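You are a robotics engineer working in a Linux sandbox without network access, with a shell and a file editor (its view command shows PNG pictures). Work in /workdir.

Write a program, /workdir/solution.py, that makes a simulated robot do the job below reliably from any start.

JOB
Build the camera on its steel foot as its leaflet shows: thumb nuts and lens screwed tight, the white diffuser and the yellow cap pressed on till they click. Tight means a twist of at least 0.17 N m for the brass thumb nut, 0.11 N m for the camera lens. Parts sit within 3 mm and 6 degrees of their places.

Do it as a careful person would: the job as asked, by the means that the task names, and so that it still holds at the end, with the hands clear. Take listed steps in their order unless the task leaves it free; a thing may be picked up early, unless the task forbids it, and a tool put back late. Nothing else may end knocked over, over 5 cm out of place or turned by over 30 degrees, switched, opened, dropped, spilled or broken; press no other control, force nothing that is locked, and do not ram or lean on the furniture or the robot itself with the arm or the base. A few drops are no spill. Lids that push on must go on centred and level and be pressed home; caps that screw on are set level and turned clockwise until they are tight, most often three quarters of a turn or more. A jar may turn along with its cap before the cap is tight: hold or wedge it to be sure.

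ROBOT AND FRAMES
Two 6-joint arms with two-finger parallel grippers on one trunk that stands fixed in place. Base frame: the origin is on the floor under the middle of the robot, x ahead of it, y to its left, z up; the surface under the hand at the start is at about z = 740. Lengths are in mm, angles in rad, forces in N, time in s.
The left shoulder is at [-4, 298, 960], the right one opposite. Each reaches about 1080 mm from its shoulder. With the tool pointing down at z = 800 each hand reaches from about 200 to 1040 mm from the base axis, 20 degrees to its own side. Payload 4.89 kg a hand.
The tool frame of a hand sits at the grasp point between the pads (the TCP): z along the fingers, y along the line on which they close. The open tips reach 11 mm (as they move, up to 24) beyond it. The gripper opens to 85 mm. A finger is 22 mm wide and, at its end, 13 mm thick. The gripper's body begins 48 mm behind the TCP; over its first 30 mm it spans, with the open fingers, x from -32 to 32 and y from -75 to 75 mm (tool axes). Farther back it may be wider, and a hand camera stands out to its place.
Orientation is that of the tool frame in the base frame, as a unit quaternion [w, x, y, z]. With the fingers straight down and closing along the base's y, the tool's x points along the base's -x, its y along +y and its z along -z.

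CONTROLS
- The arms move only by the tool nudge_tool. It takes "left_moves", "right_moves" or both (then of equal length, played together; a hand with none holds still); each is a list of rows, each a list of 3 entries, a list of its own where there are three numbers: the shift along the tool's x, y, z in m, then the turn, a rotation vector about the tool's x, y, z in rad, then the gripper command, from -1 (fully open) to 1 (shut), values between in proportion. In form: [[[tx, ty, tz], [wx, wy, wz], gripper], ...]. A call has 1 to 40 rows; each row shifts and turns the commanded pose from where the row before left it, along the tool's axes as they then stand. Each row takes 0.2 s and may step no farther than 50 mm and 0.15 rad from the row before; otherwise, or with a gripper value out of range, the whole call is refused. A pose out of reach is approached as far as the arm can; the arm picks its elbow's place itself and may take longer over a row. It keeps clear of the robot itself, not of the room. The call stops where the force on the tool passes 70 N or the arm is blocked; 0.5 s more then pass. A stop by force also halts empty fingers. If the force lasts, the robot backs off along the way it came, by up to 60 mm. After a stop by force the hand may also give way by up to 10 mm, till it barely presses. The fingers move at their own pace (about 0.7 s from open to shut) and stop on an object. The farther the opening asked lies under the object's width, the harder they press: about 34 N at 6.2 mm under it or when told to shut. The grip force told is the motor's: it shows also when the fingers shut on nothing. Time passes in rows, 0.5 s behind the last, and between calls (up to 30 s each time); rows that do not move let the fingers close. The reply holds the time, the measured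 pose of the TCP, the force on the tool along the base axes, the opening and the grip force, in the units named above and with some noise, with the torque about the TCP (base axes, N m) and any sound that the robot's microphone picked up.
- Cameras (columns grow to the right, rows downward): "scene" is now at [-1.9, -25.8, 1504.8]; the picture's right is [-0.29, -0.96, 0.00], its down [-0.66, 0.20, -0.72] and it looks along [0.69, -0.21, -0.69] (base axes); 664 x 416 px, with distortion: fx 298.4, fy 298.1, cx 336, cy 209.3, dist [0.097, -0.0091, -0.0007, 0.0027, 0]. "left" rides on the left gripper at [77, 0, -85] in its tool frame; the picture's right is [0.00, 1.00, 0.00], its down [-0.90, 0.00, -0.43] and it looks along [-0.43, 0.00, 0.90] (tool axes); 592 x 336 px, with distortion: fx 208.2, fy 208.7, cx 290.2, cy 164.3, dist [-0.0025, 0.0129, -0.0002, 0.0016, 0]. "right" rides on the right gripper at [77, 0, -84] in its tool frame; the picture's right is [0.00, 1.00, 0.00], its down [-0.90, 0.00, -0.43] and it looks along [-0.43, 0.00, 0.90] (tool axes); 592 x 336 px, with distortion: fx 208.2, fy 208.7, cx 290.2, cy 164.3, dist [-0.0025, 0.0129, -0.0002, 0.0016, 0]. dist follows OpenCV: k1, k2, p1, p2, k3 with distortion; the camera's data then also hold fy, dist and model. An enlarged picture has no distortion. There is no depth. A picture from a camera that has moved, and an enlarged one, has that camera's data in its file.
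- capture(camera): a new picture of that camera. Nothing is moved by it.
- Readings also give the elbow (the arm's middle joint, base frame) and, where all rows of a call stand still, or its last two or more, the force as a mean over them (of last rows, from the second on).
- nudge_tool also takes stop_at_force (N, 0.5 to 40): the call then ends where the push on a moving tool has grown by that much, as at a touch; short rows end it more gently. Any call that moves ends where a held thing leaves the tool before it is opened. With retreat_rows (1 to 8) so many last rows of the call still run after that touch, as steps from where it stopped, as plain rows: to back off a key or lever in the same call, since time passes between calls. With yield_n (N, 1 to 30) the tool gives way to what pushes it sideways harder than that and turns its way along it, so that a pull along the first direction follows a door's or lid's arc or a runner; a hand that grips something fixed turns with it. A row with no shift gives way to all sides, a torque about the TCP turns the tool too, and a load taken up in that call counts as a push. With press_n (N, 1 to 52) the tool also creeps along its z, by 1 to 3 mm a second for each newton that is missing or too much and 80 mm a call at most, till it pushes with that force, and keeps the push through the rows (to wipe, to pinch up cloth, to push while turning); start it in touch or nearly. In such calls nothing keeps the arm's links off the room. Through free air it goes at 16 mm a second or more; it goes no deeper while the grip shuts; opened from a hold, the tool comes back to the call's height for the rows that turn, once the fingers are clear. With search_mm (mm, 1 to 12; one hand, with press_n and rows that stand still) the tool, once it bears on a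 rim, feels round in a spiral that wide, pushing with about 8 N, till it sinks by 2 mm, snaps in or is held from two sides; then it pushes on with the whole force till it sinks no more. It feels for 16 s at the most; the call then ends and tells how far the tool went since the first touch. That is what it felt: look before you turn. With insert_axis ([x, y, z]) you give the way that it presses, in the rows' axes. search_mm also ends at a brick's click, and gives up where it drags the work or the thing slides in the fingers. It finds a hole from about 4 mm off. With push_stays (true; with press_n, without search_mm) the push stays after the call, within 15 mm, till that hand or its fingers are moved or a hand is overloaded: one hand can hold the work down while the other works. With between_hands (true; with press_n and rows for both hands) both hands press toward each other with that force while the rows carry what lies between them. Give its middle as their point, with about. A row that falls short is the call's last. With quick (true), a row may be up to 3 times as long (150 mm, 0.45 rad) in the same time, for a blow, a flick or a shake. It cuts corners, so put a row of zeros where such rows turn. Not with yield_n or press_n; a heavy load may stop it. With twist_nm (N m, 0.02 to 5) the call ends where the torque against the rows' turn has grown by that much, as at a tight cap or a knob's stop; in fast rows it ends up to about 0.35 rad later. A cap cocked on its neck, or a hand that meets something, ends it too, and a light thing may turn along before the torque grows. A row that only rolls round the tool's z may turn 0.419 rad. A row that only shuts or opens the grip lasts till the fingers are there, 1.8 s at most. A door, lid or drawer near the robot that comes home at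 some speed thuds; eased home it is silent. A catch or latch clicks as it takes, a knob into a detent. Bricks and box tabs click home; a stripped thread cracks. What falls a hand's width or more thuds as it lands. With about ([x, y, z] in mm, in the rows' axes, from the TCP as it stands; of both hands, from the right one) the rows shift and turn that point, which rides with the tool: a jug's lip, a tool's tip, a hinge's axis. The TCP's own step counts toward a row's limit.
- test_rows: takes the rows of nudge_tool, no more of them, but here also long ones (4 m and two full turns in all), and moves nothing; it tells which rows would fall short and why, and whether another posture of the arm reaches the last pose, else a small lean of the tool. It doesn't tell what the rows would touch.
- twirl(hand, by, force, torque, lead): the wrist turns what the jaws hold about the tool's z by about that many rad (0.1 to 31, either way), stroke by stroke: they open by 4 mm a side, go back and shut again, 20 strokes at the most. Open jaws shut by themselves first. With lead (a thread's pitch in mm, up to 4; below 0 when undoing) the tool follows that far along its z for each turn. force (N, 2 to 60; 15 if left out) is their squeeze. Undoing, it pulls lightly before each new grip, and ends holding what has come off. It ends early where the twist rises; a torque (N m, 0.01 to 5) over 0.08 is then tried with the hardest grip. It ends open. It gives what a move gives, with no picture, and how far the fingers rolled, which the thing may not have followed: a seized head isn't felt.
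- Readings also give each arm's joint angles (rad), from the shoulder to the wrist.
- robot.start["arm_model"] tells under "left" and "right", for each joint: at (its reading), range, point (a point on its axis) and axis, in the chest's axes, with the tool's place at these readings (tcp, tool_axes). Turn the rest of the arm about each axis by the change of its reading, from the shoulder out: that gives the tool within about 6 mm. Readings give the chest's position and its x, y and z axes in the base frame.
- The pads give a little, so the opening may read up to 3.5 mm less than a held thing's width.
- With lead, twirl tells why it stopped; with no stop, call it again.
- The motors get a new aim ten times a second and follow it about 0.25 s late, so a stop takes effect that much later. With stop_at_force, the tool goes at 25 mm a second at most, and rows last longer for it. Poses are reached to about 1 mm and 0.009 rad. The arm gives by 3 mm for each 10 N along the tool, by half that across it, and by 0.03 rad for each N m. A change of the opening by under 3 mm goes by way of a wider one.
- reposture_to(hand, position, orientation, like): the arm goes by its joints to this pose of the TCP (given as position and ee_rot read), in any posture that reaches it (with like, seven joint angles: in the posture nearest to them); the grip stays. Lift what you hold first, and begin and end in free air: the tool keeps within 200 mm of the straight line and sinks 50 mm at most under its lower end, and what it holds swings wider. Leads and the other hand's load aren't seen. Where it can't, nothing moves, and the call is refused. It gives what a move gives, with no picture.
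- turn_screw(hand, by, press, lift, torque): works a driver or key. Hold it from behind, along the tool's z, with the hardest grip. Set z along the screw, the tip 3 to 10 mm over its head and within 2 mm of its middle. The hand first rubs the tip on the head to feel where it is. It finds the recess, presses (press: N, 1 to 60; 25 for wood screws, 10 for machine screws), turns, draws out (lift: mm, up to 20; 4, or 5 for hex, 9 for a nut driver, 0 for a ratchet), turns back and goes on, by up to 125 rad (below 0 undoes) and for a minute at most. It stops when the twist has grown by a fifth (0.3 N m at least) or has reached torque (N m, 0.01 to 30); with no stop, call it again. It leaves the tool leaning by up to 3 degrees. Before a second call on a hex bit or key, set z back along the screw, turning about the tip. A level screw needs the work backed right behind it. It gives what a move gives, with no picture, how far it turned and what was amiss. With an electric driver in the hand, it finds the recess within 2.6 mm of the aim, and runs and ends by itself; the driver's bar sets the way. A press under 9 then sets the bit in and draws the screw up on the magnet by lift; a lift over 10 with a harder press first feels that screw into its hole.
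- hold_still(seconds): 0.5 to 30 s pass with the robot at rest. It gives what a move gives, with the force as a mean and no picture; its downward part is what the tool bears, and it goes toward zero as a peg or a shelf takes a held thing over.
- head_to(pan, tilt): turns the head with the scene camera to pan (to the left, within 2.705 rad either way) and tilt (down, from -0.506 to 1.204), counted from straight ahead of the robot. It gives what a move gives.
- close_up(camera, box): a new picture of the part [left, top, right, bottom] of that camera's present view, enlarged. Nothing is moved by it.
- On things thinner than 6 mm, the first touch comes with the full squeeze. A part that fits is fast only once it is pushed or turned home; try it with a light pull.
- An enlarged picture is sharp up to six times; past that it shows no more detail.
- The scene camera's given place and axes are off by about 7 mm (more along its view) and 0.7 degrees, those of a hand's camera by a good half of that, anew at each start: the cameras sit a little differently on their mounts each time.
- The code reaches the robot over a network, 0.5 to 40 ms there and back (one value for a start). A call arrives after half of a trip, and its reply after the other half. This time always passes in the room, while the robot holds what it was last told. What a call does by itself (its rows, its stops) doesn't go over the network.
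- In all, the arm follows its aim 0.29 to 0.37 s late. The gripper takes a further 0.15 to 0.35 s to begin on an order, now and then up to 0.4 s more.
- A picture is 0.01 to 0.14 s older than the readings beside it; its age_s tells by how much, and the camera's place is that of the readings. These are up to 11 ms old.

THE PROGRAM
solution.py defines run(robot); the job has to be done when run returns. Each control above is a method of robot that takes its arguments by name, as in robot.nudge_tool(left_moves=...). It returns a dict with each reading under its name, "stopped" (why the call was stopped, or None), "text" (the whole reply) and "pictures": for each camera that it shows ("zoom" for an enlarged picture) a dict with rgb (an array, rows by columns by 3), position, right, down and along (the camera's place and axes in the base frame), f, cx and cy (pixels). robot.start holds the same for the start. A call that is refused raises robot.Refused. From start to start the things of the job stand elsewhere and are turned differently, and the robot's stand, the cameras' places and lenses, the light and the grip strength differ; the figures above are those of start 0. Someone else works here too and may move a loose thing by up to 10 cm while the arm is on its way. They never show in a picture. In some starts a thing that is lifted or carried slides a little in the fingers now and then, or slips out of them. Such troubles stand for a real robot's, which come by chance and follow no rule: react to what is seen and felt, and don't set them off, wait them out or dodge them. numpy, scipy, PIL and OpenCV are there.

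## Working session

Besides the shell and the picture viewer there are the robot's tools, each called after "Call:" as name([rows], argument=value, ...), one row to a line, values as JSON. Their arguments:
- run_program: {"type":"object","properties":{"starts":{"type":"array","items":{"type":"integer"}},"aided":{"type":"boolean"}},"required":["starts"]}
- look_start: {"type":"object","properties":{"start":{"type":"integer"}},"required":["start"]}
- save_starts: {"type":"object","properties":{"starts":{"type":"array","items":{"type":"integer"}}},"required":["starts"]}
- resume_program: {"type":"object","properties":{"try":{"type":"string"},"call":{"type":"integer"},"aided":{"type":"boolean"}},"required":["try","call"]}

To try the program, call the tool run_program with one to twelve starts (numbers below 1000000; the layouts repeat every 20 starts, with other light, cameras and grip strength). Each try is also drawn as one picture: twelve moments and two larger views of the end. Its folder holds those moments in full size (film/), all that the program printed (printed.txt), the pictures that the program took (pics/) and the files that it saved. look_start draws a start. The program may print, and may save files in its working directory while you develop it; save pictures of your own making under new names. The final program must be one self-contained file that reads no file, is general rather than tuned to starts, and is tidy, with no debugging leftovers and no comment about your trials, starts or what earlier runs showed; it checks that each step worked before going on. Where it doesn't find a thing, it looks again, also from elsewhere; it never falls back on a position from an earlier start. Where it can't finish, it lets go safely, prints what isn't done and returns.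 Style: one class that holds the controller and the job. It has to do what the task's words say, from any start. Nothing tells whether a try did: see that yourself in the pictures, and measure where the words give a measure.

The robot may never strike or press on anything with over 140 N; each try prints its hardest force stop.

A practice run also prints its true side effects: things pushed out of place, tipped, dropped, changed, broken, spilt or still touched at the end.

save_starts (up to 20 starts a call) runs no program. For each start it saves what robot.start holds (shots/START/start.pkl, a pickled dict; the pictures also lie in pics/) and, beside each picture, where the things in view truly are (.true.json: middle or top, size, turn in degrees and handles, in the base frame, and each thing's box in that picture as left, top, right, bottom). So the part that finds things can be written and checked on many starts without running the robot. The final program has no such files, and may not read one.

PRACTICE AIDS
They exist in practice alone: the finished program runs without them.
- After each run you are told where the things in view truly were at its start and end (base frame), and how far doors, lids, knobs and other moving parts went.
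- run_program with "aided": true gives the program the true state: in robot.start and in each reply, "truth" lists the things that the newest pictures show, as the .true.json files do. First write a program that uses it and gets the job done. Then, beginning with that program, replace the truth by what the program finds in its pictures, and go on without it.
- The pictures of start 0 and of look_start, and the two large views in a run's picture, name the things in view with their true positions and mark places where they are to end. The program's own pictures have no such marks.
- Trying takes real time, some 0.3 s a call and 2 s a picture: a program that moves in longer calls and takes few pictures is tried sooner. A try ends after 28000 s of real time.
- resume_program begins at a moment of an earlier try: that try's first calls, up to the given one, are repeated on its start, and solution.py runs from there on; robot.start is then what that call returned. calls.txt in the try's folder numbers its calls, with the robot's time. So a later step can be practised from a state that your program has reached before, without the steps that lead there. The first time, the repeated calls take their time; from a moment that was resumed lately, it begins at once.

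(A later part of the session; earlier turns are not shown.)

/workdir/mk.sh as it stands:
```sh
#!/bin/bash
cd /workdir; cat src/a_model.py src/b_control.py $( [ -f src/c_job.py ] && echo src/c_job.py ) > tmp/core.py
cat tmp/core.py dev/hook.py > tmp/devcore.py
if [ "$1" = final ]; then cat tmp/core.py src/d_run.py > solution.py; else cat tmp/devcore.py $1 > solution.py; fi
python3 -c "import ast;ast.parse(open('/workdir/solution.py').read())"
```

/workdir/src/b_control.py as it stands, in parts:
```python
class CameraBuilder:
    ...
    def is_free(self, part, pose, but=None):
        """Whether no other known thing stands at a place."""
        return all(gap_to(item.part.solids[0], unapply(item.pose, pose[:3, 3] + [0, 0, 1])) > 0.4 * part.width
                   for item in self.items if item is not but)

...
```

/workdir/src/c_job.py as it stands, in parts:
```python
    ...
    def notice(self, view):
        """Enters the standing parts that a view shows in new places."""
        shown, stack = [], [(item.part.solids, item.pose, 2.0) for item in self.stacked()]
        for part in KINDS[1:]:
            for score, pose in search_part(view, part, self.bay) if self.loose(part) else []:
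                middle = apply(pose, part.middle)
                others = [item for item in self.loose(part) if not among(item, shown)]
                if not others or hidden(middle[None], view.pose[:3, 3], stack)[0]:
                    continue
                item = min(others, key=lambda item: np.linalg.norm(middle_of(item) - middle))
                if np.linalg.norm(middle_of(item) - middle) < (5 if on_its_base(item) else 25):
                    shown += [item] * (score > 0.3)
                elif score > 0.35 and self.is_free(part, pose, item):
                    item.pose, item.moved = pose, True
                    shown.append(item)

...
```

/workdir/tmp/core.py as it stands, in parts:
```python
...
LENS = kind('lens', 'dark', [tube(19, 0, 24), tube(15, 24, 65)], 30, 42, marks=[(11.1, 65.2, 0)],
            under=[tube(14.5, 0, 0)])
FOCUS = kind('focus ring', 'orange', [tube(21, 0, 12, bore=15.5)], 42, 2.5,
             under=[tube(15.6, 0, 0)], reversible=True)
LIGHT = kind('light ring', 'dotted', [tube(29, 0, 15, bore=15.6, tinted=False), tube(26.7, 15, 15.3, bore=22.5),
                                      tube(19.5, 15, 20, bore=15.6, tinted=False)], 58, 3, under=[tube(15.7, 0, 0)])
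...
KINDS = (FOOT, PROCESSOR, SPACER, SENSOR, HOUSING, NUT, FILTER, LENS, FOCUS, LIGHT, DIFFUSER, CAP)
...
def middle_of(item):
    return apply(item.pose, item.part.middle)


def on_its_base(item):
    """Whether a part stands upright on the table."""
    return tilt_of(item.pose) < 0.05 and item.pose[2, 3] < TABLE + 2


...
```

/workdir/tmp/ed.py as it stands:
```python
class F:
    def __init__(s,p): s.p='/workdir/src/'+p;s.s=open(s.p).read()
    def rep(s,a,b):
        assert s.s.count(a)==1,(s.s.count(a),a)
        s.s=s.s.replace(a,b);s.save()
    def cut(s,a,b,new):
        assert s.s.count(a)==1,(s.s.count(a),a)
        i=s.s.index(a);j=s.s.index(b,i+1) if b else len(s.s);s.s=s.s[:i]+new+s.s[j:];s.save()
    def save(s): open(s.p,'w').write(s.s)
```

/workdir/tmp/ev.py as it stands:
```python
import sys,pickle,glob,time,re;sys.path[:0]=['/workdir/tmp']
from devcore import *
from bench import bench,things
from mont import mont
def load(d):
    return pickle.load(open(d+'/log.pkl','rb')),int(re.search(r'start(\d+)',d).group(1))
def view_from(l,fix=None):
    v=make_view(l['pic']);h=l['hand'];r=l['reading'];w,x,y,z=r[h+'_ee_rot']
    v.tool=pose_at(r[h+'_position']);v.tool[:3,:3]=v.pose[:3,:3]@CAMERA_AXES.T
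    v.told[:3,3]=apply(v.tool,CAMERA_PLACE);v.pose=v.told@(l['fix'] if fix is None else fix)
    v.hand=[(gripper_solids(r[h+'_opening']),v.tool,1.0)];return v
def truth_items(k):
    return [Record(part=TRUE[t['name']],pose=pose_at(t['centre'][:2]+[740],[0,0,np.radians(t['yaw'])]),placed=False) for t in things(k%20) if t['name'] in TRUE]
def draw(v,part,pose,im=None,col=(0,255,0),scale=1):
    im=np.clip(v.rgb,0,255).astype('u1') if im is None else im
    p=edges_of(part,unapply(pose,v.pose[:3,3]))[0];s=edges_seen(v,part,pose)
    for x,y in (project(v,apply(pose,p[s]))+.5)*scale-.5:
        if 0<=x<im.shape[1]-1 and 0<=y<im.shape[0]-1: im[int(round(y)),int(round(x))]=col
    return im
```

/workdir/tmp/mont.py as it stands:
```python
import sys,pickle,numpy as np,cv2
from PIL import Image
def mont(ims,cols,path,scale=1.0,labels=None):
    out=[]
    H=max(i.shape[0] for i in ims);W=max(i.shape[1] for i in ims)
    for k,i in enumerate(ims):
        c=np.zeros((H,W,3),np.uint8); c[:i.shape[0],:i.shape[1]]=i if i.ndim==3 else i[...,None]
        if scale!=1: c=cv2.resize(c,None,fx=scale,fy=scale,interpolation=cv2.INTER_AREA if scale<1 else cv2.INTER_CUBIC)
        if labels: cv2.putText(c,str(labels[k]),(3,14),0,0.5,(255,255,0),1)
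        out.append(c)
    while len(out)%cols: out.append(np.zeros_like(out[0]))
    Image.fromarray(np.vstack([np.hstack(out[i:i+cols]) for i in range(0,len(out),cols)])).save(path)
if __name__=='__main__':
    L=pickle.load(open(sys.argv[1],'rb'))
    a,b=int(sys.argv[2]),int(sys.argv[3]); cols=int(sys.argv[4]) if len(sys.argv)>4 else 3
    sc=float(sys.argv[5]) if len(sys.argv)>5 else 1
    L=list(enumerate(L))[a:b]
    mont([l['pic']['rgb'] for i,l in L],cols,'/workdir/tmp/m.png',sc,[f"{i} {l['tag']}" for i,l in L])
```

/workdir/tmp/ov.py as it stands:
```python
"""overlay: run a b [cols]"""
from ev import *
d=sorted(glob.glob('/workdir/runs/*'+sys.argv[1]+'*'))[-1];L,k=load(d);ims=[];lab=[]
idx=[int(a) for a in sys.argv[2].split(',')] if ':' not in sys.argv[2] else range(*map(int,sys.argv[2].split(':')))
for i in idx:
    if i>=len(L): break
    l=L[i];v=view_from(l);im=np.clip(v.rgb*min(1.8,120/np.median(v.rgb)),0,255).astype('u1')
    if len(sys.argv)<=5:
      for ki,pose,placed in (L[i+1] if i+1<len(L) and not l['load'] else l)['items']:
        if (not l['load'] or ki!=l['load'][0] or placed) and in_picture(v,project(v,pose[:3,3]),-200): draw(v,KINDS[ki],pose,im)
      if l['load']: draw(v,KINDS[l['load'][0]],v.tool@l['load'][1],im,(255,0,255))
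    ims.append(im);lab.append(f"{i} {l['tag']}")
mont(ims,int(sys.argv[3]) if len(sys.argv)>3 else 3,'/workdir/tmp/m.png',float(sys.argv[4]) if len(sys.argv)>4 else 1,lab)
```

Call:
run_program(starts=[138,139,140,141,142,143,144,145,146,147,148,149])

```text
start 138: the program ran to its end; ended at 1118 s after 431 calls; force stops 0; side effects: none; picture: runs/030_start138/film.png
truly, at the start (base frame, mm): camera foot middle [631.0, 316.0, 773.0], turned 101.0 degrees; processor board middle [743.0, 517.0, 748.0], turned 77.0 degrees; brass spacer middle [644.0, 116.0, 749.0], turned 26.0 degrees; brass spacer middle [616.0, 199.0, 749.0], turned -74.0 degrees; sensor board middle [850.0, 515.0, 747.0], turned 14.0 degrees; camera housing middle [737.0, 101.0, 764.0], turned 22.0 degrees; colour filter middle [895.0, 259.0, 747.0], turned 97.0 degrees; focus ring middle [865.0, 365.0, 746.0], turned 145.0 degrees; light ring middle [643.0, 524.0, 750.0], turned -178.0 degrees; brass thumb nut middle [676.0, 182.0, 747.0], turned -76.0 degrees; brass thumb nut middle [806.0, 265.0, 747.0], turned -103.0 degrees; camera lens middle [545.0, 191.0, 772.0], turned 147.0 degrees; diffuser ring middle [781.0, 354.0, 744.0], turned 27.0 degrees; dust cap middle [797.0, 205.0, 746.0], turned 38.0 degrees; red lead middle [609.0, -92.0, 743.0]; blue lead middle [610.0, -12.0, 743.0]
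truly, at the end (base frame, mm): camera foot middle [630.0, 317.0, 773.0], turned 96.0 degrees; processor board middle [630.0, 316.0, 765.0], turned 96.0 degrees; brass spacer middle [626.0, 353.0, 768.0], turned 14.0 degrees; brass spacer middle [634.0, 280.0, 768.0], turned -87.0 degrees; sensor board middle [630.0, 316.0, 784.0], turned -84.0 degrees; camera housing middle [630.0, 317.0, 778.0], turned 96.0 degrees; colour filter middle [630.0, 316.0, 804.0], turned 43.0 degrees; focus ring middle [630.0, 317.0, 827.0], turned 140.0 degrees; light ring middle [631.0, 316.0, 843.0], turned 177.0 degrees; brass thumb nut middle [634.0, 280.0, 804.0], turned -110.0 degrees; brass thumb nut middle [626.0, 353.0, 804.0], turned -137.0 degrees; camera lens middle [630.0, 317.0, 830.0], turned 92.0 degrees; diffuser ring middle [631.0, 316.0, 852.0], turned 22.0 degrees; dust cap middle [630.0, 317.0, 863.0], turned 34.0 degrees; blue plug middle [708.0, 5.0, 746.0], turned -90.0 degrees; blue lead middle [610.0, -12.0, 743.0]
The camera is built.

start 139: the program ran to its end; ended at 1207 s after 504 calls; force stops 0; side effects: none; picture: runs/030_start139/film.png
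truly, at the start (base frame, mm): camera foot middle [524.0, 461.0, 773.0], turned 5.0 degrees; processor board middle [658.0, 611.0, 748.0], turned -86.0 degrees; brass spacer middle [479.0, 322.0, 749.0], turned -74.0 degrees; brass spacer middle [567.0, 372.0, 749.0], turned -39.0 degrees; sensor board middle [671.0, 501.0, 747.0], turned 91.0 degrees; camera housing middle [789.0, 266.0, 764.0], turned 39.0 degrees; colour filter middle [638.0, 278.0, 747.0], turned -162.0 degrees; focus ring middle [734.0, 642.0, 746.0], turned -71.0 degrees; light ring middle [792.0, 422.0, 750.0], turned 67.0 degrees; brass thumb nut middle [506.0, 570.0, 747.0], turned -86.0 degrees; brass thumb nut middle [533.0, 288.0, 747.0], turned -130.0 degrees; camera lens middle [564.0, 598.0, 772.0], turned 105.0 degrees; diffuser ring middle [818.0, 595.0, 744.0], turned -2.0 degrees; dust cap middle [632.0, 330.0, 746.0], turned -165.0 degrees; red lead middle [559.0, 8.0, 743.0]; blue lead middle [560.0, 88.0, 743.0]
truly, at the end (base frame, mm): camera foot middle [523.0, 461.0, 773.0], turned -1.0 degrees; processor board middle [524.0, 461.0, 765.0], turned 178.0 degrees; brass spacer middle [561.0, 461.0, 768.0], turned -76.0 degrees; brass spacer middle [487.0, 462.0, 768.0], turned -31.0 degrees; sensor board middle [524.0, 461.0, 784.0], turned -2.0 degrees; camera housing middle [523.0, 461.0, 778.0], turned -2.0 degrees; colour filter middle [523.0, 461.0, 804.0], turned 157.0 degrees; focus ring middle [524.0, 462.0, 827.0], turned -78.0 degrees; light ring middle [524.0, 461.0, 843.0], turned 66.0 degrees; brass thumb nut middle [486.0, 462.0, 804.0], turned 165.0 degrees; brass thumb nut middle [560.0, 460.0, 804.0], turned -172.0 degrees; camera lens middle [523.0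, 461.0, 830.0], turned 106.0 degrees; diffuser ring middle [524.0, 461.0, 852.0], turned 6.0 degrees; dust cap middle [524.0, 461.0, 863.0], turned -166.0 degrees; yellow lead middle [560.0, -72.0, 743.0]; blue lead middle [560.0, 88.0, 743.0]
The camera is built.

start 140: the program ran to its end; ended at 1182 s after 475 calls; force stops 0; side effects: none; picture: runs/030_start140/film.png
truly, at the start (base frame, mm): camera foot middle [806.0, -177.0, 773.0], turned -147.0 degrees; processor board middle [1054.0, -184.0, 748.0], turned 135.0 degrees; brass spacer middle [554.0, -286.0, 749.0], turned 6.0 degrees; brass spacer middle [565.0, -403.0, 749.0], turned 143.0 degrees; sensor board middle [874.0, -258.0, 747.0], turned -126.0 degrees; camera housing middle [700.0, -447.0, 764.0], turned 118.0 degrees; colour filter middle [591.0, -249.0, 747.0], turned 29.0 degrees; focus ring middle [941.0, -189.0, 746.0], turned 110.0 degrees; light ring middle [957.0, -298.0, 750.0], turned -163.0 degrees; brass thumb nut middle [843.0, -4.0, 747.0], turned -153.0 degrees; brass thumb nut middle [635.0, -345.0, 747.0], turned -130.0 degrees; camera lens middle [683.0, -281.0, 772.0], turned -165.0 degrees; diffuser ring middle [882.0, -398.0, 744.0], turned -125.0 degrees; dust cap middle [787.0, -356.0, 746.0], turned -13.0 degrees; blue plug middle [575.0, -497.0, 746.0], turned -135.0 degrees; blue plug middle [550.0, -522.0, 746.0], turned -135.0 degrees
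truly, at the end (base frame, mm): camera foot middle [806.0, -177.0, 773.0], turned -147.0 degrees; processor board middle [806.0, -176.0, 765.0], turned 33.0 degrees; brass spacer middle [837.0, -156.0, 768.0], turned 10.0 degrees; brass spacer middle [775.0, -197.0, 768.0], turned 146.0 degrees; sensor board middle [806.0, -177.0, 784.0], turned -147.0 degrees; camera housing middle [806.0, -177.0, 778.0], turned 33.0 degrees; colour filter middle [805.0, -177.0, 804.0], turned 2.0 degrees; light ring middle [805.0, -177.0, 843.0], turned -160.0 degrees; brass thumb nut middle [775.0, -197.0, 804.0], turned -165.0 degrees; brass thumb nut middle [837.0, -156.0, 804.0], turned -167.0 degrees; camera lens middle [806.0, -177.0, 830.0], turned -170.0 degrees; diffuser ring middle [805.0, -177.0, 852.0], turned -122.0 degrees; dust cap middle [806.0, -177.0, 863.0], turned -10.0 degrees; camera leaflet middle [1038.0, -473.0, 873.0], turned -136.0 degrees; blue plug middle [575.0, -497.0, 746.0], turned -135.0 degrees
The camera is built.

start 141: the program ran to its end; ended at 1216 s after 501 calls; force stops 0; side effects: none; picture: runs/030_start141/film.png
truly, at the start (base frame, mm): camera foot middle [780.0, -156.0, 773.0], turned 137.0 degrees; processor board middle [941.0, -178.0, 748.0], turned -48.0 degrees; brass spacer middle [803.0, -80.0, 749.0], turned -88.0 degrees; brass spacer middle [732.0, -442.0, 749.0], turned -44.0 degrees; sensor board middle [858.0, -241.0, 747.0], turned -131.0 degrees; camera housing middle [724.0, -331.0, 764.0], turned 91.0 degrees; colour filter middle [603.0, -291.0, 747.0], turned 180.0 degrees; focus ring middle [1023.0, -281.0, 746.0], turned -106.0 degrees; light ring middle [676.0, -223.0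, 750.0], turned 66.0 degrees; brass thumb nut middle [901.0, -67.0, 747.0], turned 160.0 degrees; brass thumb nut middle [995.0, -87.0, 747.0], turned 22.0 degrees; camera lens middle [916.0, 19.0, 772.0], turned -8.0 degrees; diffuser ring middle [813.0, -429.0, 744.0], turned 96.0 degrees; dust cap middle [928.0, -357.0, 746.0], turned -162.0 degrees; practice panel middle [577.0, -679.0, 807.0], turned -135.0 degrees; red plug middle [529.0, -543.0, 746.0], turned -135.0 degrees
truly, at the end (base frame, mm): camera foot middle [779.0, -157.0, 773.0], turned 131.0 degrees; processor board middle [779.0, -157.0, 765.0], turned -49.0 degrees; brass spacer middle [754.0, -129.0, 768.0], turned -38.0 degrees; brass spacer middle [803.0, -184.0, 768.0], turned -43.0 degrees; sensor board middle [778.0, -157.0, 784.0], turned -49.0 degrees; camera housing middle [779.0, -157.0, 778.0], turned 131.0 degrees; colour filter middle [779.0, -157.0, 804.0], turned 151.0 degrees; light ring middle [779.0, -158.0, 843.0], turned 67.0 degrees; brass thumb nut middle [754.0, -129.0, 804.0], turned -177.0 degrees; brass thumb nut middle [803.0, -185.0, 804.0], turned -60.0 degrees; camera lens middle [779.0, -157.0, 830.0], turned 9.0 degrees; diffuser ring middle [779.0, -158.0, 852.0], turned 97.0 degrees; dust cap middle [779.0, -157.0, 863.0], turned -162.0 degrees; blue plug middle [610.0, -461.0, 746.0], turned -135.0 degrees; blue lead middle [529.0, -404.0, 743.0]; camera leaflet middle [1060.0, -463.0, 873.0], turned -137.0 degrees
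The camera is built.

start 142: the program ran to its end; ended at 1121 s after 440 calls; force stops 0; side effects: none; picture: runs/030_start142/film.png
truly, at the start (base frame, mm): camera foot middle [610.0, 406.0, 773.0], turned 123.0 degrees; processor board middle [649.0, 708.0, 748.0], turned 162.0 degrees; brass spacer middle [600.0, 273.0, 749.0], turned -55.0 degrees; brass spacer middle [681.0, 225.0, 749.0], turned -129.0 degrees; sensor board middle [812.0, 644.0, 747.0], turned -89.0 degrees; camera housing middle [768.0, 297.0, 764.0], turned 88.0 degrees; colour filter middle [637.0, 242.0, 747.0], turned -157.0 degrees; focus ring middle [540.0, 600.0, 746.0], turned 146.0 degrees; light ring middle [814.0, 502.0, 750.0], turned -60.0 degrees; brass thumb nut middle [647.0, 563.0, 747.0], turned -147.0 degrees; brass thumb nut middle [727.0, 400.0, 747.0], turned -159.0 degrees; camera lens middle [610.0, 633.0, 772.0], turned 96.0 degrees; diffuser ring middle [834.0, 405.0, 744.0], turned 61.0 degrees; dust cap middle [710.0, 584.0, 746.0], turned 150.0 degrees; red lead middle [609.0, 58.0, 743.0]; yellow lead middle [610.0, -22.0, 743.0]
truly, at the end (base frame, mm): camera foot middle [609.0, 406.0, 773.0], turned 123.0 degrees; processor board middle [609.0, 407.0, 765.0], turned 123.0 degrees; sensor board middle [609.0, 407.0, 784.0], turned -57.0 degrees; camera housing middle [610.0, 406.0, 778.0], turned 123.0 degrees; focus ring middle [610.0, 406.0, 827.0], turned 129.0 degrees; light ring middle [610.0, 406.0, 843.0], turned -57.0 degrees; brass thumb nut middle [589.0, 437.0, 804.0], turned 139.0 degrees; brass thumb nut middle [630.0, 375.0, 804.0], turned 167.0 degrees; camera lens middle [610.0, 406.0, 830.0], turned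 105.0 degrees; diffuser ring middle [610.0, 406.0, 852.0], turned 64.0 degrees; dust cap middle [610.0, 406.0, 863.0], turned 153.0 degrees; blue plug middle [708.0, 155.0, 746.0], turned -90.0 degrees; blue lead middle [610.0, 138.0, 743.0]; blue plug middle [708.0, 121.0, 746.0], turned -90.0 degrees; red plug middle [708.0, 75.0, 746.0], turned -90.0 degrees; red lead middle [609.0, 58.0, 743.0]
The camera is built.

start 143: the program ran to its end; ended at 1169 s after 479 calls; force stops 0; side effects: none; picture: runs/030_start143/film.png
truly, at the start (base frame, mm): camera foot middle [604.0, 493.0, 773.0], turned -100.0 degrees; processor board middle [699.0, 663.0, 748.0], turned -70.0 degrees; brass spacer middle [693.0, 267.0, 749.0], turned -164.0 degrees; brass spacer middle [751.0, 555.0, 749.0], turned -76.0 degrees; sensor board middle [702.0, 472.0, 747.0], turned -94.0 degrees; camera housing middle [596.0, 324.0, 764.0], turned 151.0 degrees; colour filter middle [635.0, 205.0, 747.0], turned 144.0 degrees; focus ring middle [832.0, 659.0, 746.0], turned -13.0 degrees; light ring middle [541.0, 657.0, 750.0], turned -102.0 degrees; brass thumb nut middle [701.0, 581.0, 747.0], turned -13.0 degrees; brass thumb nut middle [802.0, 564.0, 747.0], turned 79.0 degrees; camera lens middle [612.0, 615.0, 772.0], turned -97.0 degrees; diffuser ring middle [788.0, 449.0, 744.0], turned 159.0 degrees; dust cap middle [796.0, 227.0, 746.0], turned -45.0 degrees; red lead middle [609.0, 58.0, 743.0]; yellow lead middle [610.0, -22.0, 743.0]
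truly, at the end (base frame, mm): camera foot middle [605.0, 493.0, 773.0], turned -102.0 degrees; processor board middle [605.0, 493.0, 765.0], turned -102.0 degrees; brass spacer middle [598.0, 458.0, 768.0], turned -79.0 degrees; sensor board middle [605.0, 493.0, 784.0], turned -102.0 degrees; camera housing middle [605.0, 493.0, 778.0], turned 78.0 degrees; colour filter middle [605.0, 493.0, 804.0], turned 143.0 degrees; focus ring middle [606.0, 493.0, 827.0], turned -16.0 degrees; light ring middle [606.0, 493.0, 843.0], turned -93.0 degrees; brass thumb nut middle [597.0, 457.0, 804.0], turned -57.0 degrees; brass thumb nut middle [612.0, 530.0, 804.0], turned 42.0 degrees; camera lens middle [605.0, 493.0, 830.0], turned 177.0 degrees; diffuser ring middle [606.0, 493.0, 852.0], turned 158.0 degrees; dust cap middle [605.0, 493.0, 863.0], turned -45.0 degrees; blue plug middle [708.0, 155.0, 746.0], turned -90.0 degrees; blue lead middle [610.0, 138.0, 743.0]; camera leaflet middle [1027.0, 449.0, 873.0], turned -92.0 degrees
The camera is built.

start 144: the program ran to its end; ended at 1333 s after 533 calls; force stops 0; side effects: none; picture: runs/030_start144/film.png
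truly, at the start (base frame, mm): camera foot middle [604.0, 429.0, 773.0], turned -153.0 degrees; processor board middle [849.0, 620.0, 748.0], turned 122.0 degrees; brass spacer middle [890.0, 354.0, 749.0], turned -57.0 degrees; brass spacer middle [733.0, 216.0, 749.0], turned 100.0 degrees; sensor board middle [761.0, 454.0, 747.0], turned -84.0 degrees; camera housing middle [747.0, 316.0, 764.0], turned -94.0 degrees; colour filter middle [863.0, 208.0, 747.0], turned 28.0 degrees; focus ring middle [674.0, 552.0, 746.0], turned -175.0 degrees; light ring middle [760.0, 564.0, 750.0], turned -87.0 degrees; brass thumb nut middle [600.0, 574.0, 747.0], turned -7.0 degrees; brass thumb nut middle [630.0, 633.0, 747.0], turned -83.0 degrees; camera lens middle [704.0, 636.0, 772.0], turned 155.0 degrees; diffuser ring middle [610.0, 262.0, 744.0], turned -46.0 degrees; dust cap middle [853.0, 446.0, 746.0], turned 91.0 degrees; red lead middle [609.0, 8.0, 743.0]; blue lead middle [610.0, 88.0, 743.0]
truly, at the end (base frame, mm): camera foot middle [603.0, 429.0, 773.0], turned -156.0 degrees; processor board middle [603.0, 429.0, 765.0], turned -156.0 degrees; brass spacer middle [569.0, 413.0, 768.0], turned -55.0 degrees; brass spacer middle [637.0, 444.0, 768.0], turned 95.0 degrees; sensor board middle [603.0, 429.0, 784.0], turned -156.0 degrees; camera housing middle [603.0, 429.0, 778.0], turned -156.0 degrees; focus ring middle [603.0, 429.0, 827.0], turned 118.0 degrees; light ring middle [603.0, 428.0, 843.0], turned -82.0 degrees; brass thumb nut middle [569.0, 414.0, 804.0], turned -7.0 degrees; brass thumb nut middle [637.0, 444.0, 804.0], turned -135.0 degrees; camera lens middle [603.0, 429.0, 830.0], turned 155.0 degrees; diffuser ring middle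 [603.0, 428.0, 852.0], turned -42.0 degrees; dust cap middle [603.0, 429.0, 863.0], turned 95.0 degrees; blue plug middle [708.0, 105.0, 746.0], turned -90.0 degrees; blue lead middle [610.0, 88.0, 743.0]; blue plug middle [708.0, 71.0, 746.0], turned -90.0 degrees
The diffuser slipped out of the fingers.
The camera is built.

start 145: the program ran to its end; ended at 1181 s after 458 calls; force stops 0; side effects: none; picture: runs/030_start145/film.png
truly, at the start (base frame, mm): camera foot middle [807.0, -157.0, 773.0], turned -131.0 degrees; processor board middle [1001.0, -112.0, 748.0], turned 87.0 degrees; brass spacer middle [714.0, -216.0, 749.0], turned -160.0 degrees; brass spacer middle [639.0, -277.0, 749.0], turned 93.0 degrees; sensor board middle [749.0, -418.0, 747.0], turned 93.0 degrees; camera housing middle [611.0, -372.0, 764.0], turned -51.0 degrees; colour filter middle [871.0, -431.0, 747.0], turned -44.0 degrees; focus ring middle [1083.0, -174.0, 746.0], turned 136.0 degrees; light ring middle [922.0, -229.0, 750.0], turned -46.0 degrees; brass thumb nut middle [973.0, -293.0, 747.0], turned 162.0 degrees; brass thumb nut middle [661.0, -172.0, 747.0], turned -42.0 degrees; camera lens middle [740.0, -84.0, 772.0], turned -104.0 degrees; diffuser ring middle [883.0, -326.0, 744.0], turned -21.0 degrees; dust cap middle [736.0, -302.0, 746.0], turned 62.0 degrees; blue lead middle [529.0, -404.0, 743.0]; blue plug middle [610.0, -461.0, 746.0], turned -135.0 degrees
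truly, at the end (base frame, mm): camera foot middle [807.0, -157.0, 773.0], turned -131.0 degrees; processor board middle [807.0, -157.0, 765.0], turned 49.0 degrees; brass spacer middle [832.0, -129.0, 768.0], turned -161.0 degrees; brass spacer middle [783.0, -185.0, 768.0], turned 96.0 degrees; sensor board middle [807.0, -157.0, 784.0], turned 49.0 degrees; camera housing middle [807.0, -157.0, 778.0], turned -131.0 degrees; colour filter middle [807.0, -157.0, 804.0], turned -34.0 degrees; focus ring middle [807.0, -157.0, 827.0], turned 45.0 degrees; light ring middle [806.0, -157.0, 843.0], turned -47.0 degrees; brass thumb nut middle [831.0, -129.0, 804.0], turned 143.0 degrees; brass thumb nut middle [783.0, -185.0, 804.0], turned -81.0 degrees; camera lens middle [807.0, -157.0, 830.0], turned -101.0 degrees; diffuser ring middle [806.0, -157.0, 852.0], turned -22.0 degrees; dust cap middle [807.0, -157.0, 863.0], turned 61.0 degrees; camera leaflet middle [1078.0, -446.0, 873.0], turned -137.0 degrees; blue plug middle [610.0, -461.0, 746.0], turned -135.0 degrees
The camera is built.

start 146: the program ran to its end; ended at 1185 s after 474 calls; force stops 0; side effects: none; picture: runs/030_start146/film.png
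truly, at the start (base frame, mm): camera foot middle [574.0, 502.0, 773.0], turned -94.0 degrees; processor board middle [645.0, 687.0, 748.0], turned 178.0 degrees; brass spacer middle [555.0, 268.0, 749.0], turned -102.0 degrees; brass spacer middle [587.0, 335.0, 749.0], turned -125.0 degrees; sensor board middle [810.0, 659.0, 747.0], turned -59.0 degrees; camera housing middle [688.0, 407.0, 764.0], turned -92.0 degrees; colour filter middle [705.0, 228.0, 747.0], turned -174.0 degrees; focus ring middle [548.0, 641.0, 746.0], turned -70.0 degrees; light ring middle [710.0, 590.0, 750.0], turned -57.0 degrees; brass thumb nut middle [584.0, 385.0, 747.0], turned 65.0 degrees; brass thumb nut middle [508.0, 358.0, 747.0], turned -83.0 degrees; camera lens middle [825.0, 573.0, 772.0], turned -178.0 degrees; diffuser ring middle [789.0, 397.0, 744.0], turned 0.0 degrees; dust cap middle [503.0, 260.0, 746.0], turned 39.0 degrees; red lead middle [559.0, 58.0, 743.0]; yellow lead middle [560.0, -22.0, 743.0]
truly, at the end (base frame, mm): camera foot middle [573.0, 502.0, 773.0], turned -95.0 degrees; processor board middle [573.0, 503.0, 765.0], turned -95.0 degrees; brass spacer middle [576.0, 539.0, 768.0], turned -102.0 degrees; brass spacer middle [570.0, 465.0, 768.0], turned -116.0 degrees; sensor board middle [573.0, 502.0, 784.0], turned -95.0 degrees; camera housing middle [573.0, 503.0, 778.0], turned -95.0 degrees; colour filter middle [573.0, 502.0, 804.0], turned 161.0 degrees; focus ring middle [574.0, 503.0, 827.0], turned -76.0 degrees; light ring middle [573.0, 503.0, 843.0], turned -61.0 degrees; brass thumb nut middle [570.0, 466.0, 804.0], turned 33.0 degrees; brass thumb nut middle [576.0, 539.0, 804.0], turned -118.0 degrees; camera lens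 middle [573.0, 503.0, 830.0], turned -176.0 degrees; diffuser ring middle [573.0, 503.0, 852.0], turned 6.0 degrees; dust cap middle [573.0, 503.0, 863.0], turned 44.0 degrees; camera leaflet middle [972.0, 485.0, 873.0], turned -90.0 degrees; blue plug middle [658.0, 155.0, 746.0], turned -90.0 degrees
The camera is built.

start 147: the program ran to its end; ended at 1201 s after 477 calls; force stops 0; side effects: none; picture: runs/030_start147/film.png
truly, at the start (base frame, mm): camera foot middle [750.0, -237.0, 773.0], turned 43.0 degrees; processor board middle [967.0, -281.0, 748.0], turned 20.0 degrees; brass spacer middle [721.0, -434.0, 749.0], turned 37.0 degrees; brass spacer middle [853.0, -292.0, 749.0], turned 78.0 degrees; sensor board middle [939.0, -187.0, 747.0], turned -137.0 degrees; camera housing middle [851.0, -412.0, 764.0], turned -27.0 degrees; colour filter middle [804.0, -74.0, 747.0], turned -179.0 degrees; focus ring middle [906.0, -10.0, 746.0], turned 53.0 degrees; light ring middle [681.0, -376.0, 750.0], turned -70.0 degrees; brass thumb nut middle [1072.0, -197.0, 747.0], turned -60.0 degrees; brass thumb nut middle [857.0, -146.0, 747.0], turned -41.0 degrees; camera lens middle [743.0, -105.0, 772.0], turned 159.0 degrees; diffuser ring middle [659.0, -167.0, 744.0], turned -175.0 degrees; dust cap middle [925.0, -110.0, 746.0], turned 124.0 degrees; blue plug middle [610.0, -461.0, 746.0], turned -135.0 degrees; blue plug middle [586.0, -486.0, 746.0], turned -135.0 degrees
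truly, at the end (base frame, mm): camera foot middle [749.0, -237.0, 773.0], turned 42.0 degrees; processor board middle [749.0, -238.0, 765.0], turned 42.0 degrees; brass spacer middle [777.0, -212.0, 768.0], turned 40.0 degrees; brass spacer middle [722.0, -262.0, 768.0], turned 80.0 degrees; camera housing middle [749.0, -237.0, 778.0], turned 42.0 degrees; colour filter middle [748.0, -237.0, 804.0], turned -176.0 degrees; focus ring middle [749.0, -237.0, 827.0], turned 46.0 degrees; light ring middle [748.0, -237.0, 843.0], turned -70.0 degrees; brass thumb nut middle [777.0, -212.0, 804.0], turned -48.0 degrees; brass thumb nut middle [722.0, -262.0, 804.0], turned -65.0 degrees; camera lens middle [749.0, -237.0, 830.0], turned 166.0 degrees; diffuser ring middle [748.0, -237.0, 852.0], turned -172.0 degrees; dust cap middle [749.0, -237.0, 863.0], turned 128.0 degrees; blue plug middle [610.0, -461.0, 746.0], turned -135.0 degrees; blue lead middle [529.0, -404.0, 743.0]; blue plug middle [586.0, -486.0, 746.0], turned -135.0 degrees
The camera is built.

start 148: the program ran to its end; ended at 1060 s after 423 calls; force stops 0; side effects: none; picture: runs/030_start148/film.png
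truly, at the start (base frame, mm): camera foot middle [725.0, -213.0, 773.0], turned -158.0 degrees; processor board middle [915.0, -327.0, 748.0], turned 56.0 degrees; brass spacer middle [807.0, -145.0, 749.0], turned -124.0 degrees; brass spacer middle [644.0, -338.0, 749.0], turned 5.0 degrees; sensor board middle [819.0, -64.0, 747.0], turned -75.0 degrees; camera housing middle [723.0, -453.0, 764.0], turned -133.0 degrees; colour filter middle [715.0, -368.0, 747.0], turned 166.0 degrees; focus ring middle [975.0, -133.0, 746.0], turned 173.0 degrees; light ring middle [894.0, -227.0, 750.0], turned -47.0 degrees; brass thumb nut middle [902.0, -103.0, 747.0], turned -114.0 degrees; brass thumb nut middle [861.0, -157.0, 747.0], turned 154.0 degrees; camera lens middle [1028.0, -199.0, 772.0], turned 31.0 degrees; diffuser ring middle [779.0, -526.0, 744.0], turned -152.0 degrees; dust cap middle [573.0, -335.0, 746.0], turned -89.0 degrees; red plug middle [494.0, -578.0, 746.0], turned -135.0 degrees; red plug middle [519.0, -553.0, 746.0], turned -135.0 degrees
truly, at the end (base frame, mm): camera foot middle [724.0, -212.0, 773.0], turned -158.0 degrees; processor board middle [724.0, -212.0, 765.0], turned 22.0 degrees; brass spacer middle [689.0, -226.0, 768.0], turned -119.0 degrees; brass spacer middle [758.0, -198.0, 768.0], turned 8.0 degrees; sensor board middle [724.0, -212.0, 784.0], turned -158.0 degrees; camera housing middle [723.0, -212.0, 778.0], turned -159.0 degrees; colour filter middle [723.0, -213.0, 804.0], turned 178.0 degrees; focus ring middle [723.0, -213.0, 827.0], turned -165.0 degrees; light ring middle [723.0, -212.0, 843.0], turned -46.0 degrees; brass thumb nut middle [689.0, -226.0, 804.0], turned -138.0 degrees; brass thumb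 nut middle [758.0, -198.0, 804.0], turned 143.0 degrees; camera lens middle [723.0, -212.0, 830.0], turned 43.0 degrees; diffuser ring middle [723.0, -212.0, 852.0], turned -151.0 degrees; dust cap middle [723.0, -212.0, 863.0], turned -88.0 degrees; blue plug middle [575.0, -497.0, 746.0], turned -135.0 degrees; blue lead middle [493.0, -439.0, 743.0]
The camera is built.

start 149: the program ran to its end; ended at 1157 s after 486 calls; force stops 0; side effects: none; picture: runs/030_start149/film.png
truly, at the start (base frame, mm): camera foot middle [568.0, 351.0, 773.0], turned 163.0 degrees; processor board middle [545.0, 562.0, 748.0], turned 109.0 degrees; brass spacer middle [723.0, 216.0, 749.0], turned -29.0 degrees; brass spacer middle [743.0, 361.0, 749.0], turned 125.0 degrees; sensor board middle [622.0, 515.0, 747.0], turned -89.0 degrees; camera housing middle [540.0, 138.0, 764.0], turned 13.0 degrees; colour filter middle [830.0, 264.0, 747.0], turned 39.0 degrees; focus ring middle [829.0, 554.0, 746.0], turned 150.0 degrees; light ring middle [702.0, 157.0, 750.0], turned 85.0 degrees; brass thumb nut middle [564.0, 479.0, 747.0], turned 114.0 degrees; brass thumb nut middle [827.0, 485.0, 747.0], turned -19.0 degrees; camera lens middle [764.0, 543.0, 772.0], turned -179.0 degrees; diffuser ring middle [799.0, 408.0, 744.0], turned -176.0 degrees; dust cap middle [782.0, 166.0, 746.0], turned -35.0 degrees; blue lead middle [560.0, 38.0, 743.0]; red lead middle [559.0, -42.0, 743.0]
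truly, at the end (base frame, mm): camera foot middle [566.0, 351.0, 773.0], turned 163.0 degrees; processor board middle [566.0, 352.0, 765.0], turned 164.0 degrees; brass spacer middle [531.0, 362.0, 768.0], turned 128.0 degrees; sensor board middle [566.0, 351.0, 784.0], turned -17.0 degrees; camera housing middle [566.0, 352.0, 778.0], turned -17.0 degrees; focus ring middle [566.0, 352.0, 827.0], turned 104.0 degrees; light ring middle [566.0, 352.0, 843.0], turned 88.0 degrees; brass thumb nut middle [601.0, 341.0, 804.0], turned 87.0 degrees; brass thumb nut middle [531.0, 362.0, 804.0], turned -59.0 degrees; camera lens middle [566.0, 352.0, 830.0], turned -168.0 degrees; diffuser ring middle [566.0, 352.0, 852.0], turned -173.0 degrees; dust cap middle [566.0, 352.0, 863.0], turned -32.0 degrees; blue plug middle [658.0, 55.0, 746.0], turned -90.0 degrees; blue lead middle [560.0, 38.0, 743.0]; blue plug middle [658.0, 21.0, 746.0], turned -90.0 degrees; camera leaflet middle [978.0, 385.0, 873.0], turned -91.0 degrees
The camera is built.
```

```bash
cd /workdir; cp -r src src_v6; ./mk.sh final; cp solution.py tmp/final_030.py; for d in runs/030*; do echo "$(basename $d) $(grep -c 'all_in_place True' $d/trace.txt) $(grep -h 'shows.*False\|all_in_place False\|SLIP\|^c.* examine' $d/trace.txt | cut -c1-60 | sed 's/@.*->//; s/   shows//' | tr '\n' ';' | cut -c1-330)"; done; grep -h "shows camera" runs/030*/trace.txt | awk '{print $6}' | sort -n | awk '{a[NR]=$1} END{print NR,a[1],a[2],a[3],a[int(NR/10)],a[int(NR/2)]}'
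```

```text
030_start138 16 c282 examine(lens@<544.3 190.9 740.0>,[544.26 190.89 772.5 ];
030_start139 19 c370 examine(focus ring@<734.3 641.2 740.0>,[734.34 641.16 7;
030_start140 17 c83 examine(spacer@<564.3 -403.1 740.0>,[ 564.28 -403.07  74;c91 examine(spacer@<564.3 -403.1 740.0>,[ 649.7  -443.37  74;
030_start141 18 
030_start142 17 
030_start143 17 c289 examine(lens@<610.3 623.3 740.0>,[610.26 623.32 772.5 ];
030_start144 20 c471 SLIP at [607.7, 331.2, 890.1] t1228 stopped in row 8 (l;c481 examine(diffuser@<606.4 329.8 740.2>,[606.42 329.83 744;
030_start145 16  thumb nut col 0.00 edge 0.03 False;c75 examine(thumb nut@<660.8 -171.7 740.0>,[ 660.79 -171.72 ;c83 examine(thumb nut@<660.8 -171.7 740.0>,[ 714.05 -143.5  ;c83 all_in_place False checked 8 of 13;
030_start146 17 c383 examine(light ring@<679.6 658.9 740.0>,[679.56 658.86 7;
030_start147 18 c378 examine(light ring@<680.6 -375.9 740.0>,[ 680.6  -375.9;c386 examine(light ring@<680.6 -375.9 740.0>,[ 695.02 -452.8;
030_start148 15 
030_start149 18 
166 0.59 0.60 0.60 0.67 0.79
```

```bash
cd /workdir && for s in 138 139 143 146; do echo "-- $s"; grep -B4 -m1 "^c.* examine" runs/030_start$s/trace.txt | cut -c1-150; done; cd tmp; python3 - <<'E'
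from ev import *
for s,part in ((138,LENS),(139,FOCUS),(143,LENS),(146,LIGHT)):
    L,k=load('/workdir/runs/030_start%d'%s);last=None
    for i,p in enumerate(L):
        t=str([x[1][:3,3].round(0) for x in p['items'] if KINDS[x[0]] is part and not x[2]])
        if t!=last and i>8: print(s,i,p['tag'],t[7:-3],end=' | ')
        last=t
    print()
E
```

```text
-- 138
   inspect [v65] share 0.96 moved -0.04 0.13 0.00 yaw -0.000
c276 inspect(colour filter@<630.4 316.7 797.2>,step:colour filter) -> True
== c276 t781 8
   free [v66,v67,v68] [544.87 190.79 772.17] tilt 0 share 0.88
c282 examine(lens@<544.3 190.9 740.0>,[544.26 190.89 772.5 ]) -> True
-- 139
c350 all_in_place True checked 4 of 5
c358 grip(rec,[737.69 635.36 766.94  -1.05  -0.6 ]) -> False F[-1.0, -0.4, 0.3] gap 58.0
   free [v77,v78,v79] [687.57 664.01 730.66] tilt 76 share 0.36
   free [v80,v81,v82] [678.43 662.94 745.78] tilt 1 share 0.92
c370 examine(focus ring@<734.3 641.2 740.0>,[734.34 641.16 746.  ]) -> True
-- 143
   inspect [v67] share 0.96 moved 0.09 0.99 0.00 yaw 0.000
c280 inspect(colour filter@<605.0 493.1 796.7>,step:colour filter) -> True
== c280 t758 8
   free [v69,v70,v71] [611.76 614.5  772.32] tilt 1 share 0.82
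c289 examine(lens@<610.3 623.3 740.0>,[610.26 623.32 772.5 ]) -> True
-- 146
   inspect [v87] share 0.96 moved -0.58 0.00 0.00 yaw 0.000
c377 inspect(focus ring@<574.1 502.5 821.9>,step:focus ring) -> True
== c377 t1001 10
   free [v88,v89,v90] [679.58 658.9  750.32] tilt 1 share 0.77
c383 examine(light ring@<679.6 658.9 740.0>,[679.56 658.86 750.  ]) -> True
138 11 c21 views_round [545., 190., 740. | 138 23 c62 close_view [548., 205., 740. | 138 37 c126 close_view [544., 191., 740. | 138 69 c285 take [545., 191., 740. | 138 73 c316 close_view [630., 317., 797. | 138 75 c320 take  | 
139 77 c360 views_round [734., 641., 740. | 139 83 c372 take [678., 663., 740. | 139 85 c386 take [678., 510., 740. | 139 87 c395 close_view [679., 511., 740. | 139 89 c408 close_view [523., 462., 821. | 139 91 c412 take  | 
143 69 c285 views_round [610., 623., 740. | 143 72 c291 take [612., 614., 740. | 143 74 c306 take [649., 583., 740. | 143 78 c340 close_view [606., 493., 797. | 143 80 c344 take  | 
146 41 c133 close_view [680., 659., 740. | 146 93 c399 take [698., 562., 740. | 146 97 c418 close_view [573., 503., 834. | 146 99 c422 take  | 
```

```bash
cd /workdir && grep -B6 "^c358 grip" runs/030_start139/trace.txt | cut -c1-170; python3 - <<'E'
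import pickle
C=pickle.load(open('/workdir/runs/030_start139/calls.pkl','rb'))
for n,name,k,r in C:
    if 347<=n<=359: print(n,name,len(k.get('left_moves',[])),r.get('time_s'),r.get('left_position'),r.get('left_opening'),r.get('left_grip_force'),r.get('left_force'),r.get('heard'),str(r.get('stopped'))[:60])
E
cd tmp; python3 ov.py 030_start139 75,76,77,81 2 0.8
```

```text
c345 inspect(lens@<524.2 461.5 797.3>,step:lens) -> True
== c345 t938 9
   measure [v76] share 0.97 moved 0.07 0.01 0.00 yaw -0.000
c349 measure(focus ring@<734.0 641.6 740.0>,v76) -> True
   shows camera col 0.00 edge 0.60 True
c350 all_in_place True checked 4 of 5
c358 grip(rec,[737.69 635.36 766.94  -1.05  -0.6 ]) -> False F[-1.0, -0.4, 0.3] gap 58.0
347 nudge_tool 1 943.0 [736.7, 635.2, 843.4] 57.6 0.0 [0.1, -0.2, 0.5] None None
348 close_up 0 None None None None None None None
349 close_up 0 None None None None None None None
350 close_up 0 None None None None None None None
351 nudge_tool 5 949.6 [737.6, 635.7, 785.6] 57.6 0.0 [-0.5, 0.1, 0.3] None None
352 nudge_tool 7 951.6 [737.8, 635.6, 767.4] 57.6 0.0 [-0.4, -0.3, -0.1] None None
353 nudge_tool 1 952.4 [738.2, 635.9, 766.5] 57.6 0.1 [0.1, -0.4, 0.8] None None
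354 nudge_tool 1 953.3 [738.2, 635.8, 766.6] 57.6 0.1 [0.1, 0.5, 0.2] None None
355 nudge_tool 1 954.1 [737.0, 635.3, 766.8] 57.6 0.1 [-0.4, -0.4, -0.4] None None
356 nudge_tool 1 955.9 [737.3, 635.3, 766.8] 0.1 28.0 [-1.0, 0.1, -0.5] None None
357 nudge_tool 1 957.5 [737.3, 635.3, 766.8] 58.0 0.1 [0.6, -0.1, -0.1] None None
358 nudge_tool 7 959.6 [736.6, 634.6, 843.1] 58.0 0.1 [-1.0, -0.4, 0.3] None None
359 nudge_tool 6 961.5 [727.7, 613.0, 813.0] 58.0 0.0 [0.5, 0.5, -1.2] None None
```

View /workdir/tmp/m.png

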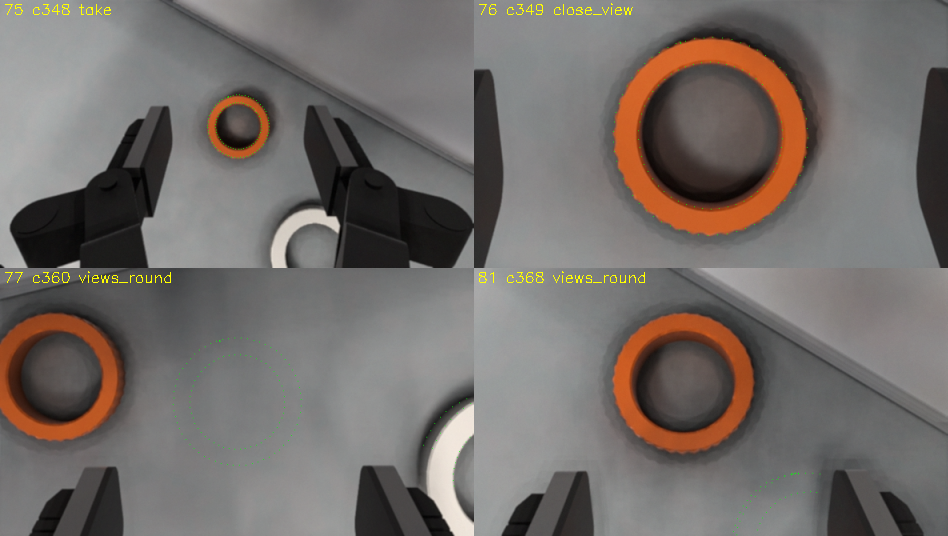

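```bash
cd /workdir/tmp && python3 - <<'E'
from ed import *
f=F('c_job.py')
f.rep('''                if np.linalg.norm(middle_of(item) - middle) < (5 if on_its_base(item) else 25):
                    shown += [item] * (score > 0.3)
                elif score > 0.35 and self.is_free(part, pose, item):''','''                shift = np.linalg.norm(middle_of(item) - middle)
                if shift < (5 if on_its_base(item) else 25):
                    shown += [item] * (score > 0.3)
                elif score > (0.35 if shift > 25 else 0.5) and self.is_free(part, pose, item):''')
E
cd ..; ./mk.sh dev/r_inj.py
```

```text
(no output)
```

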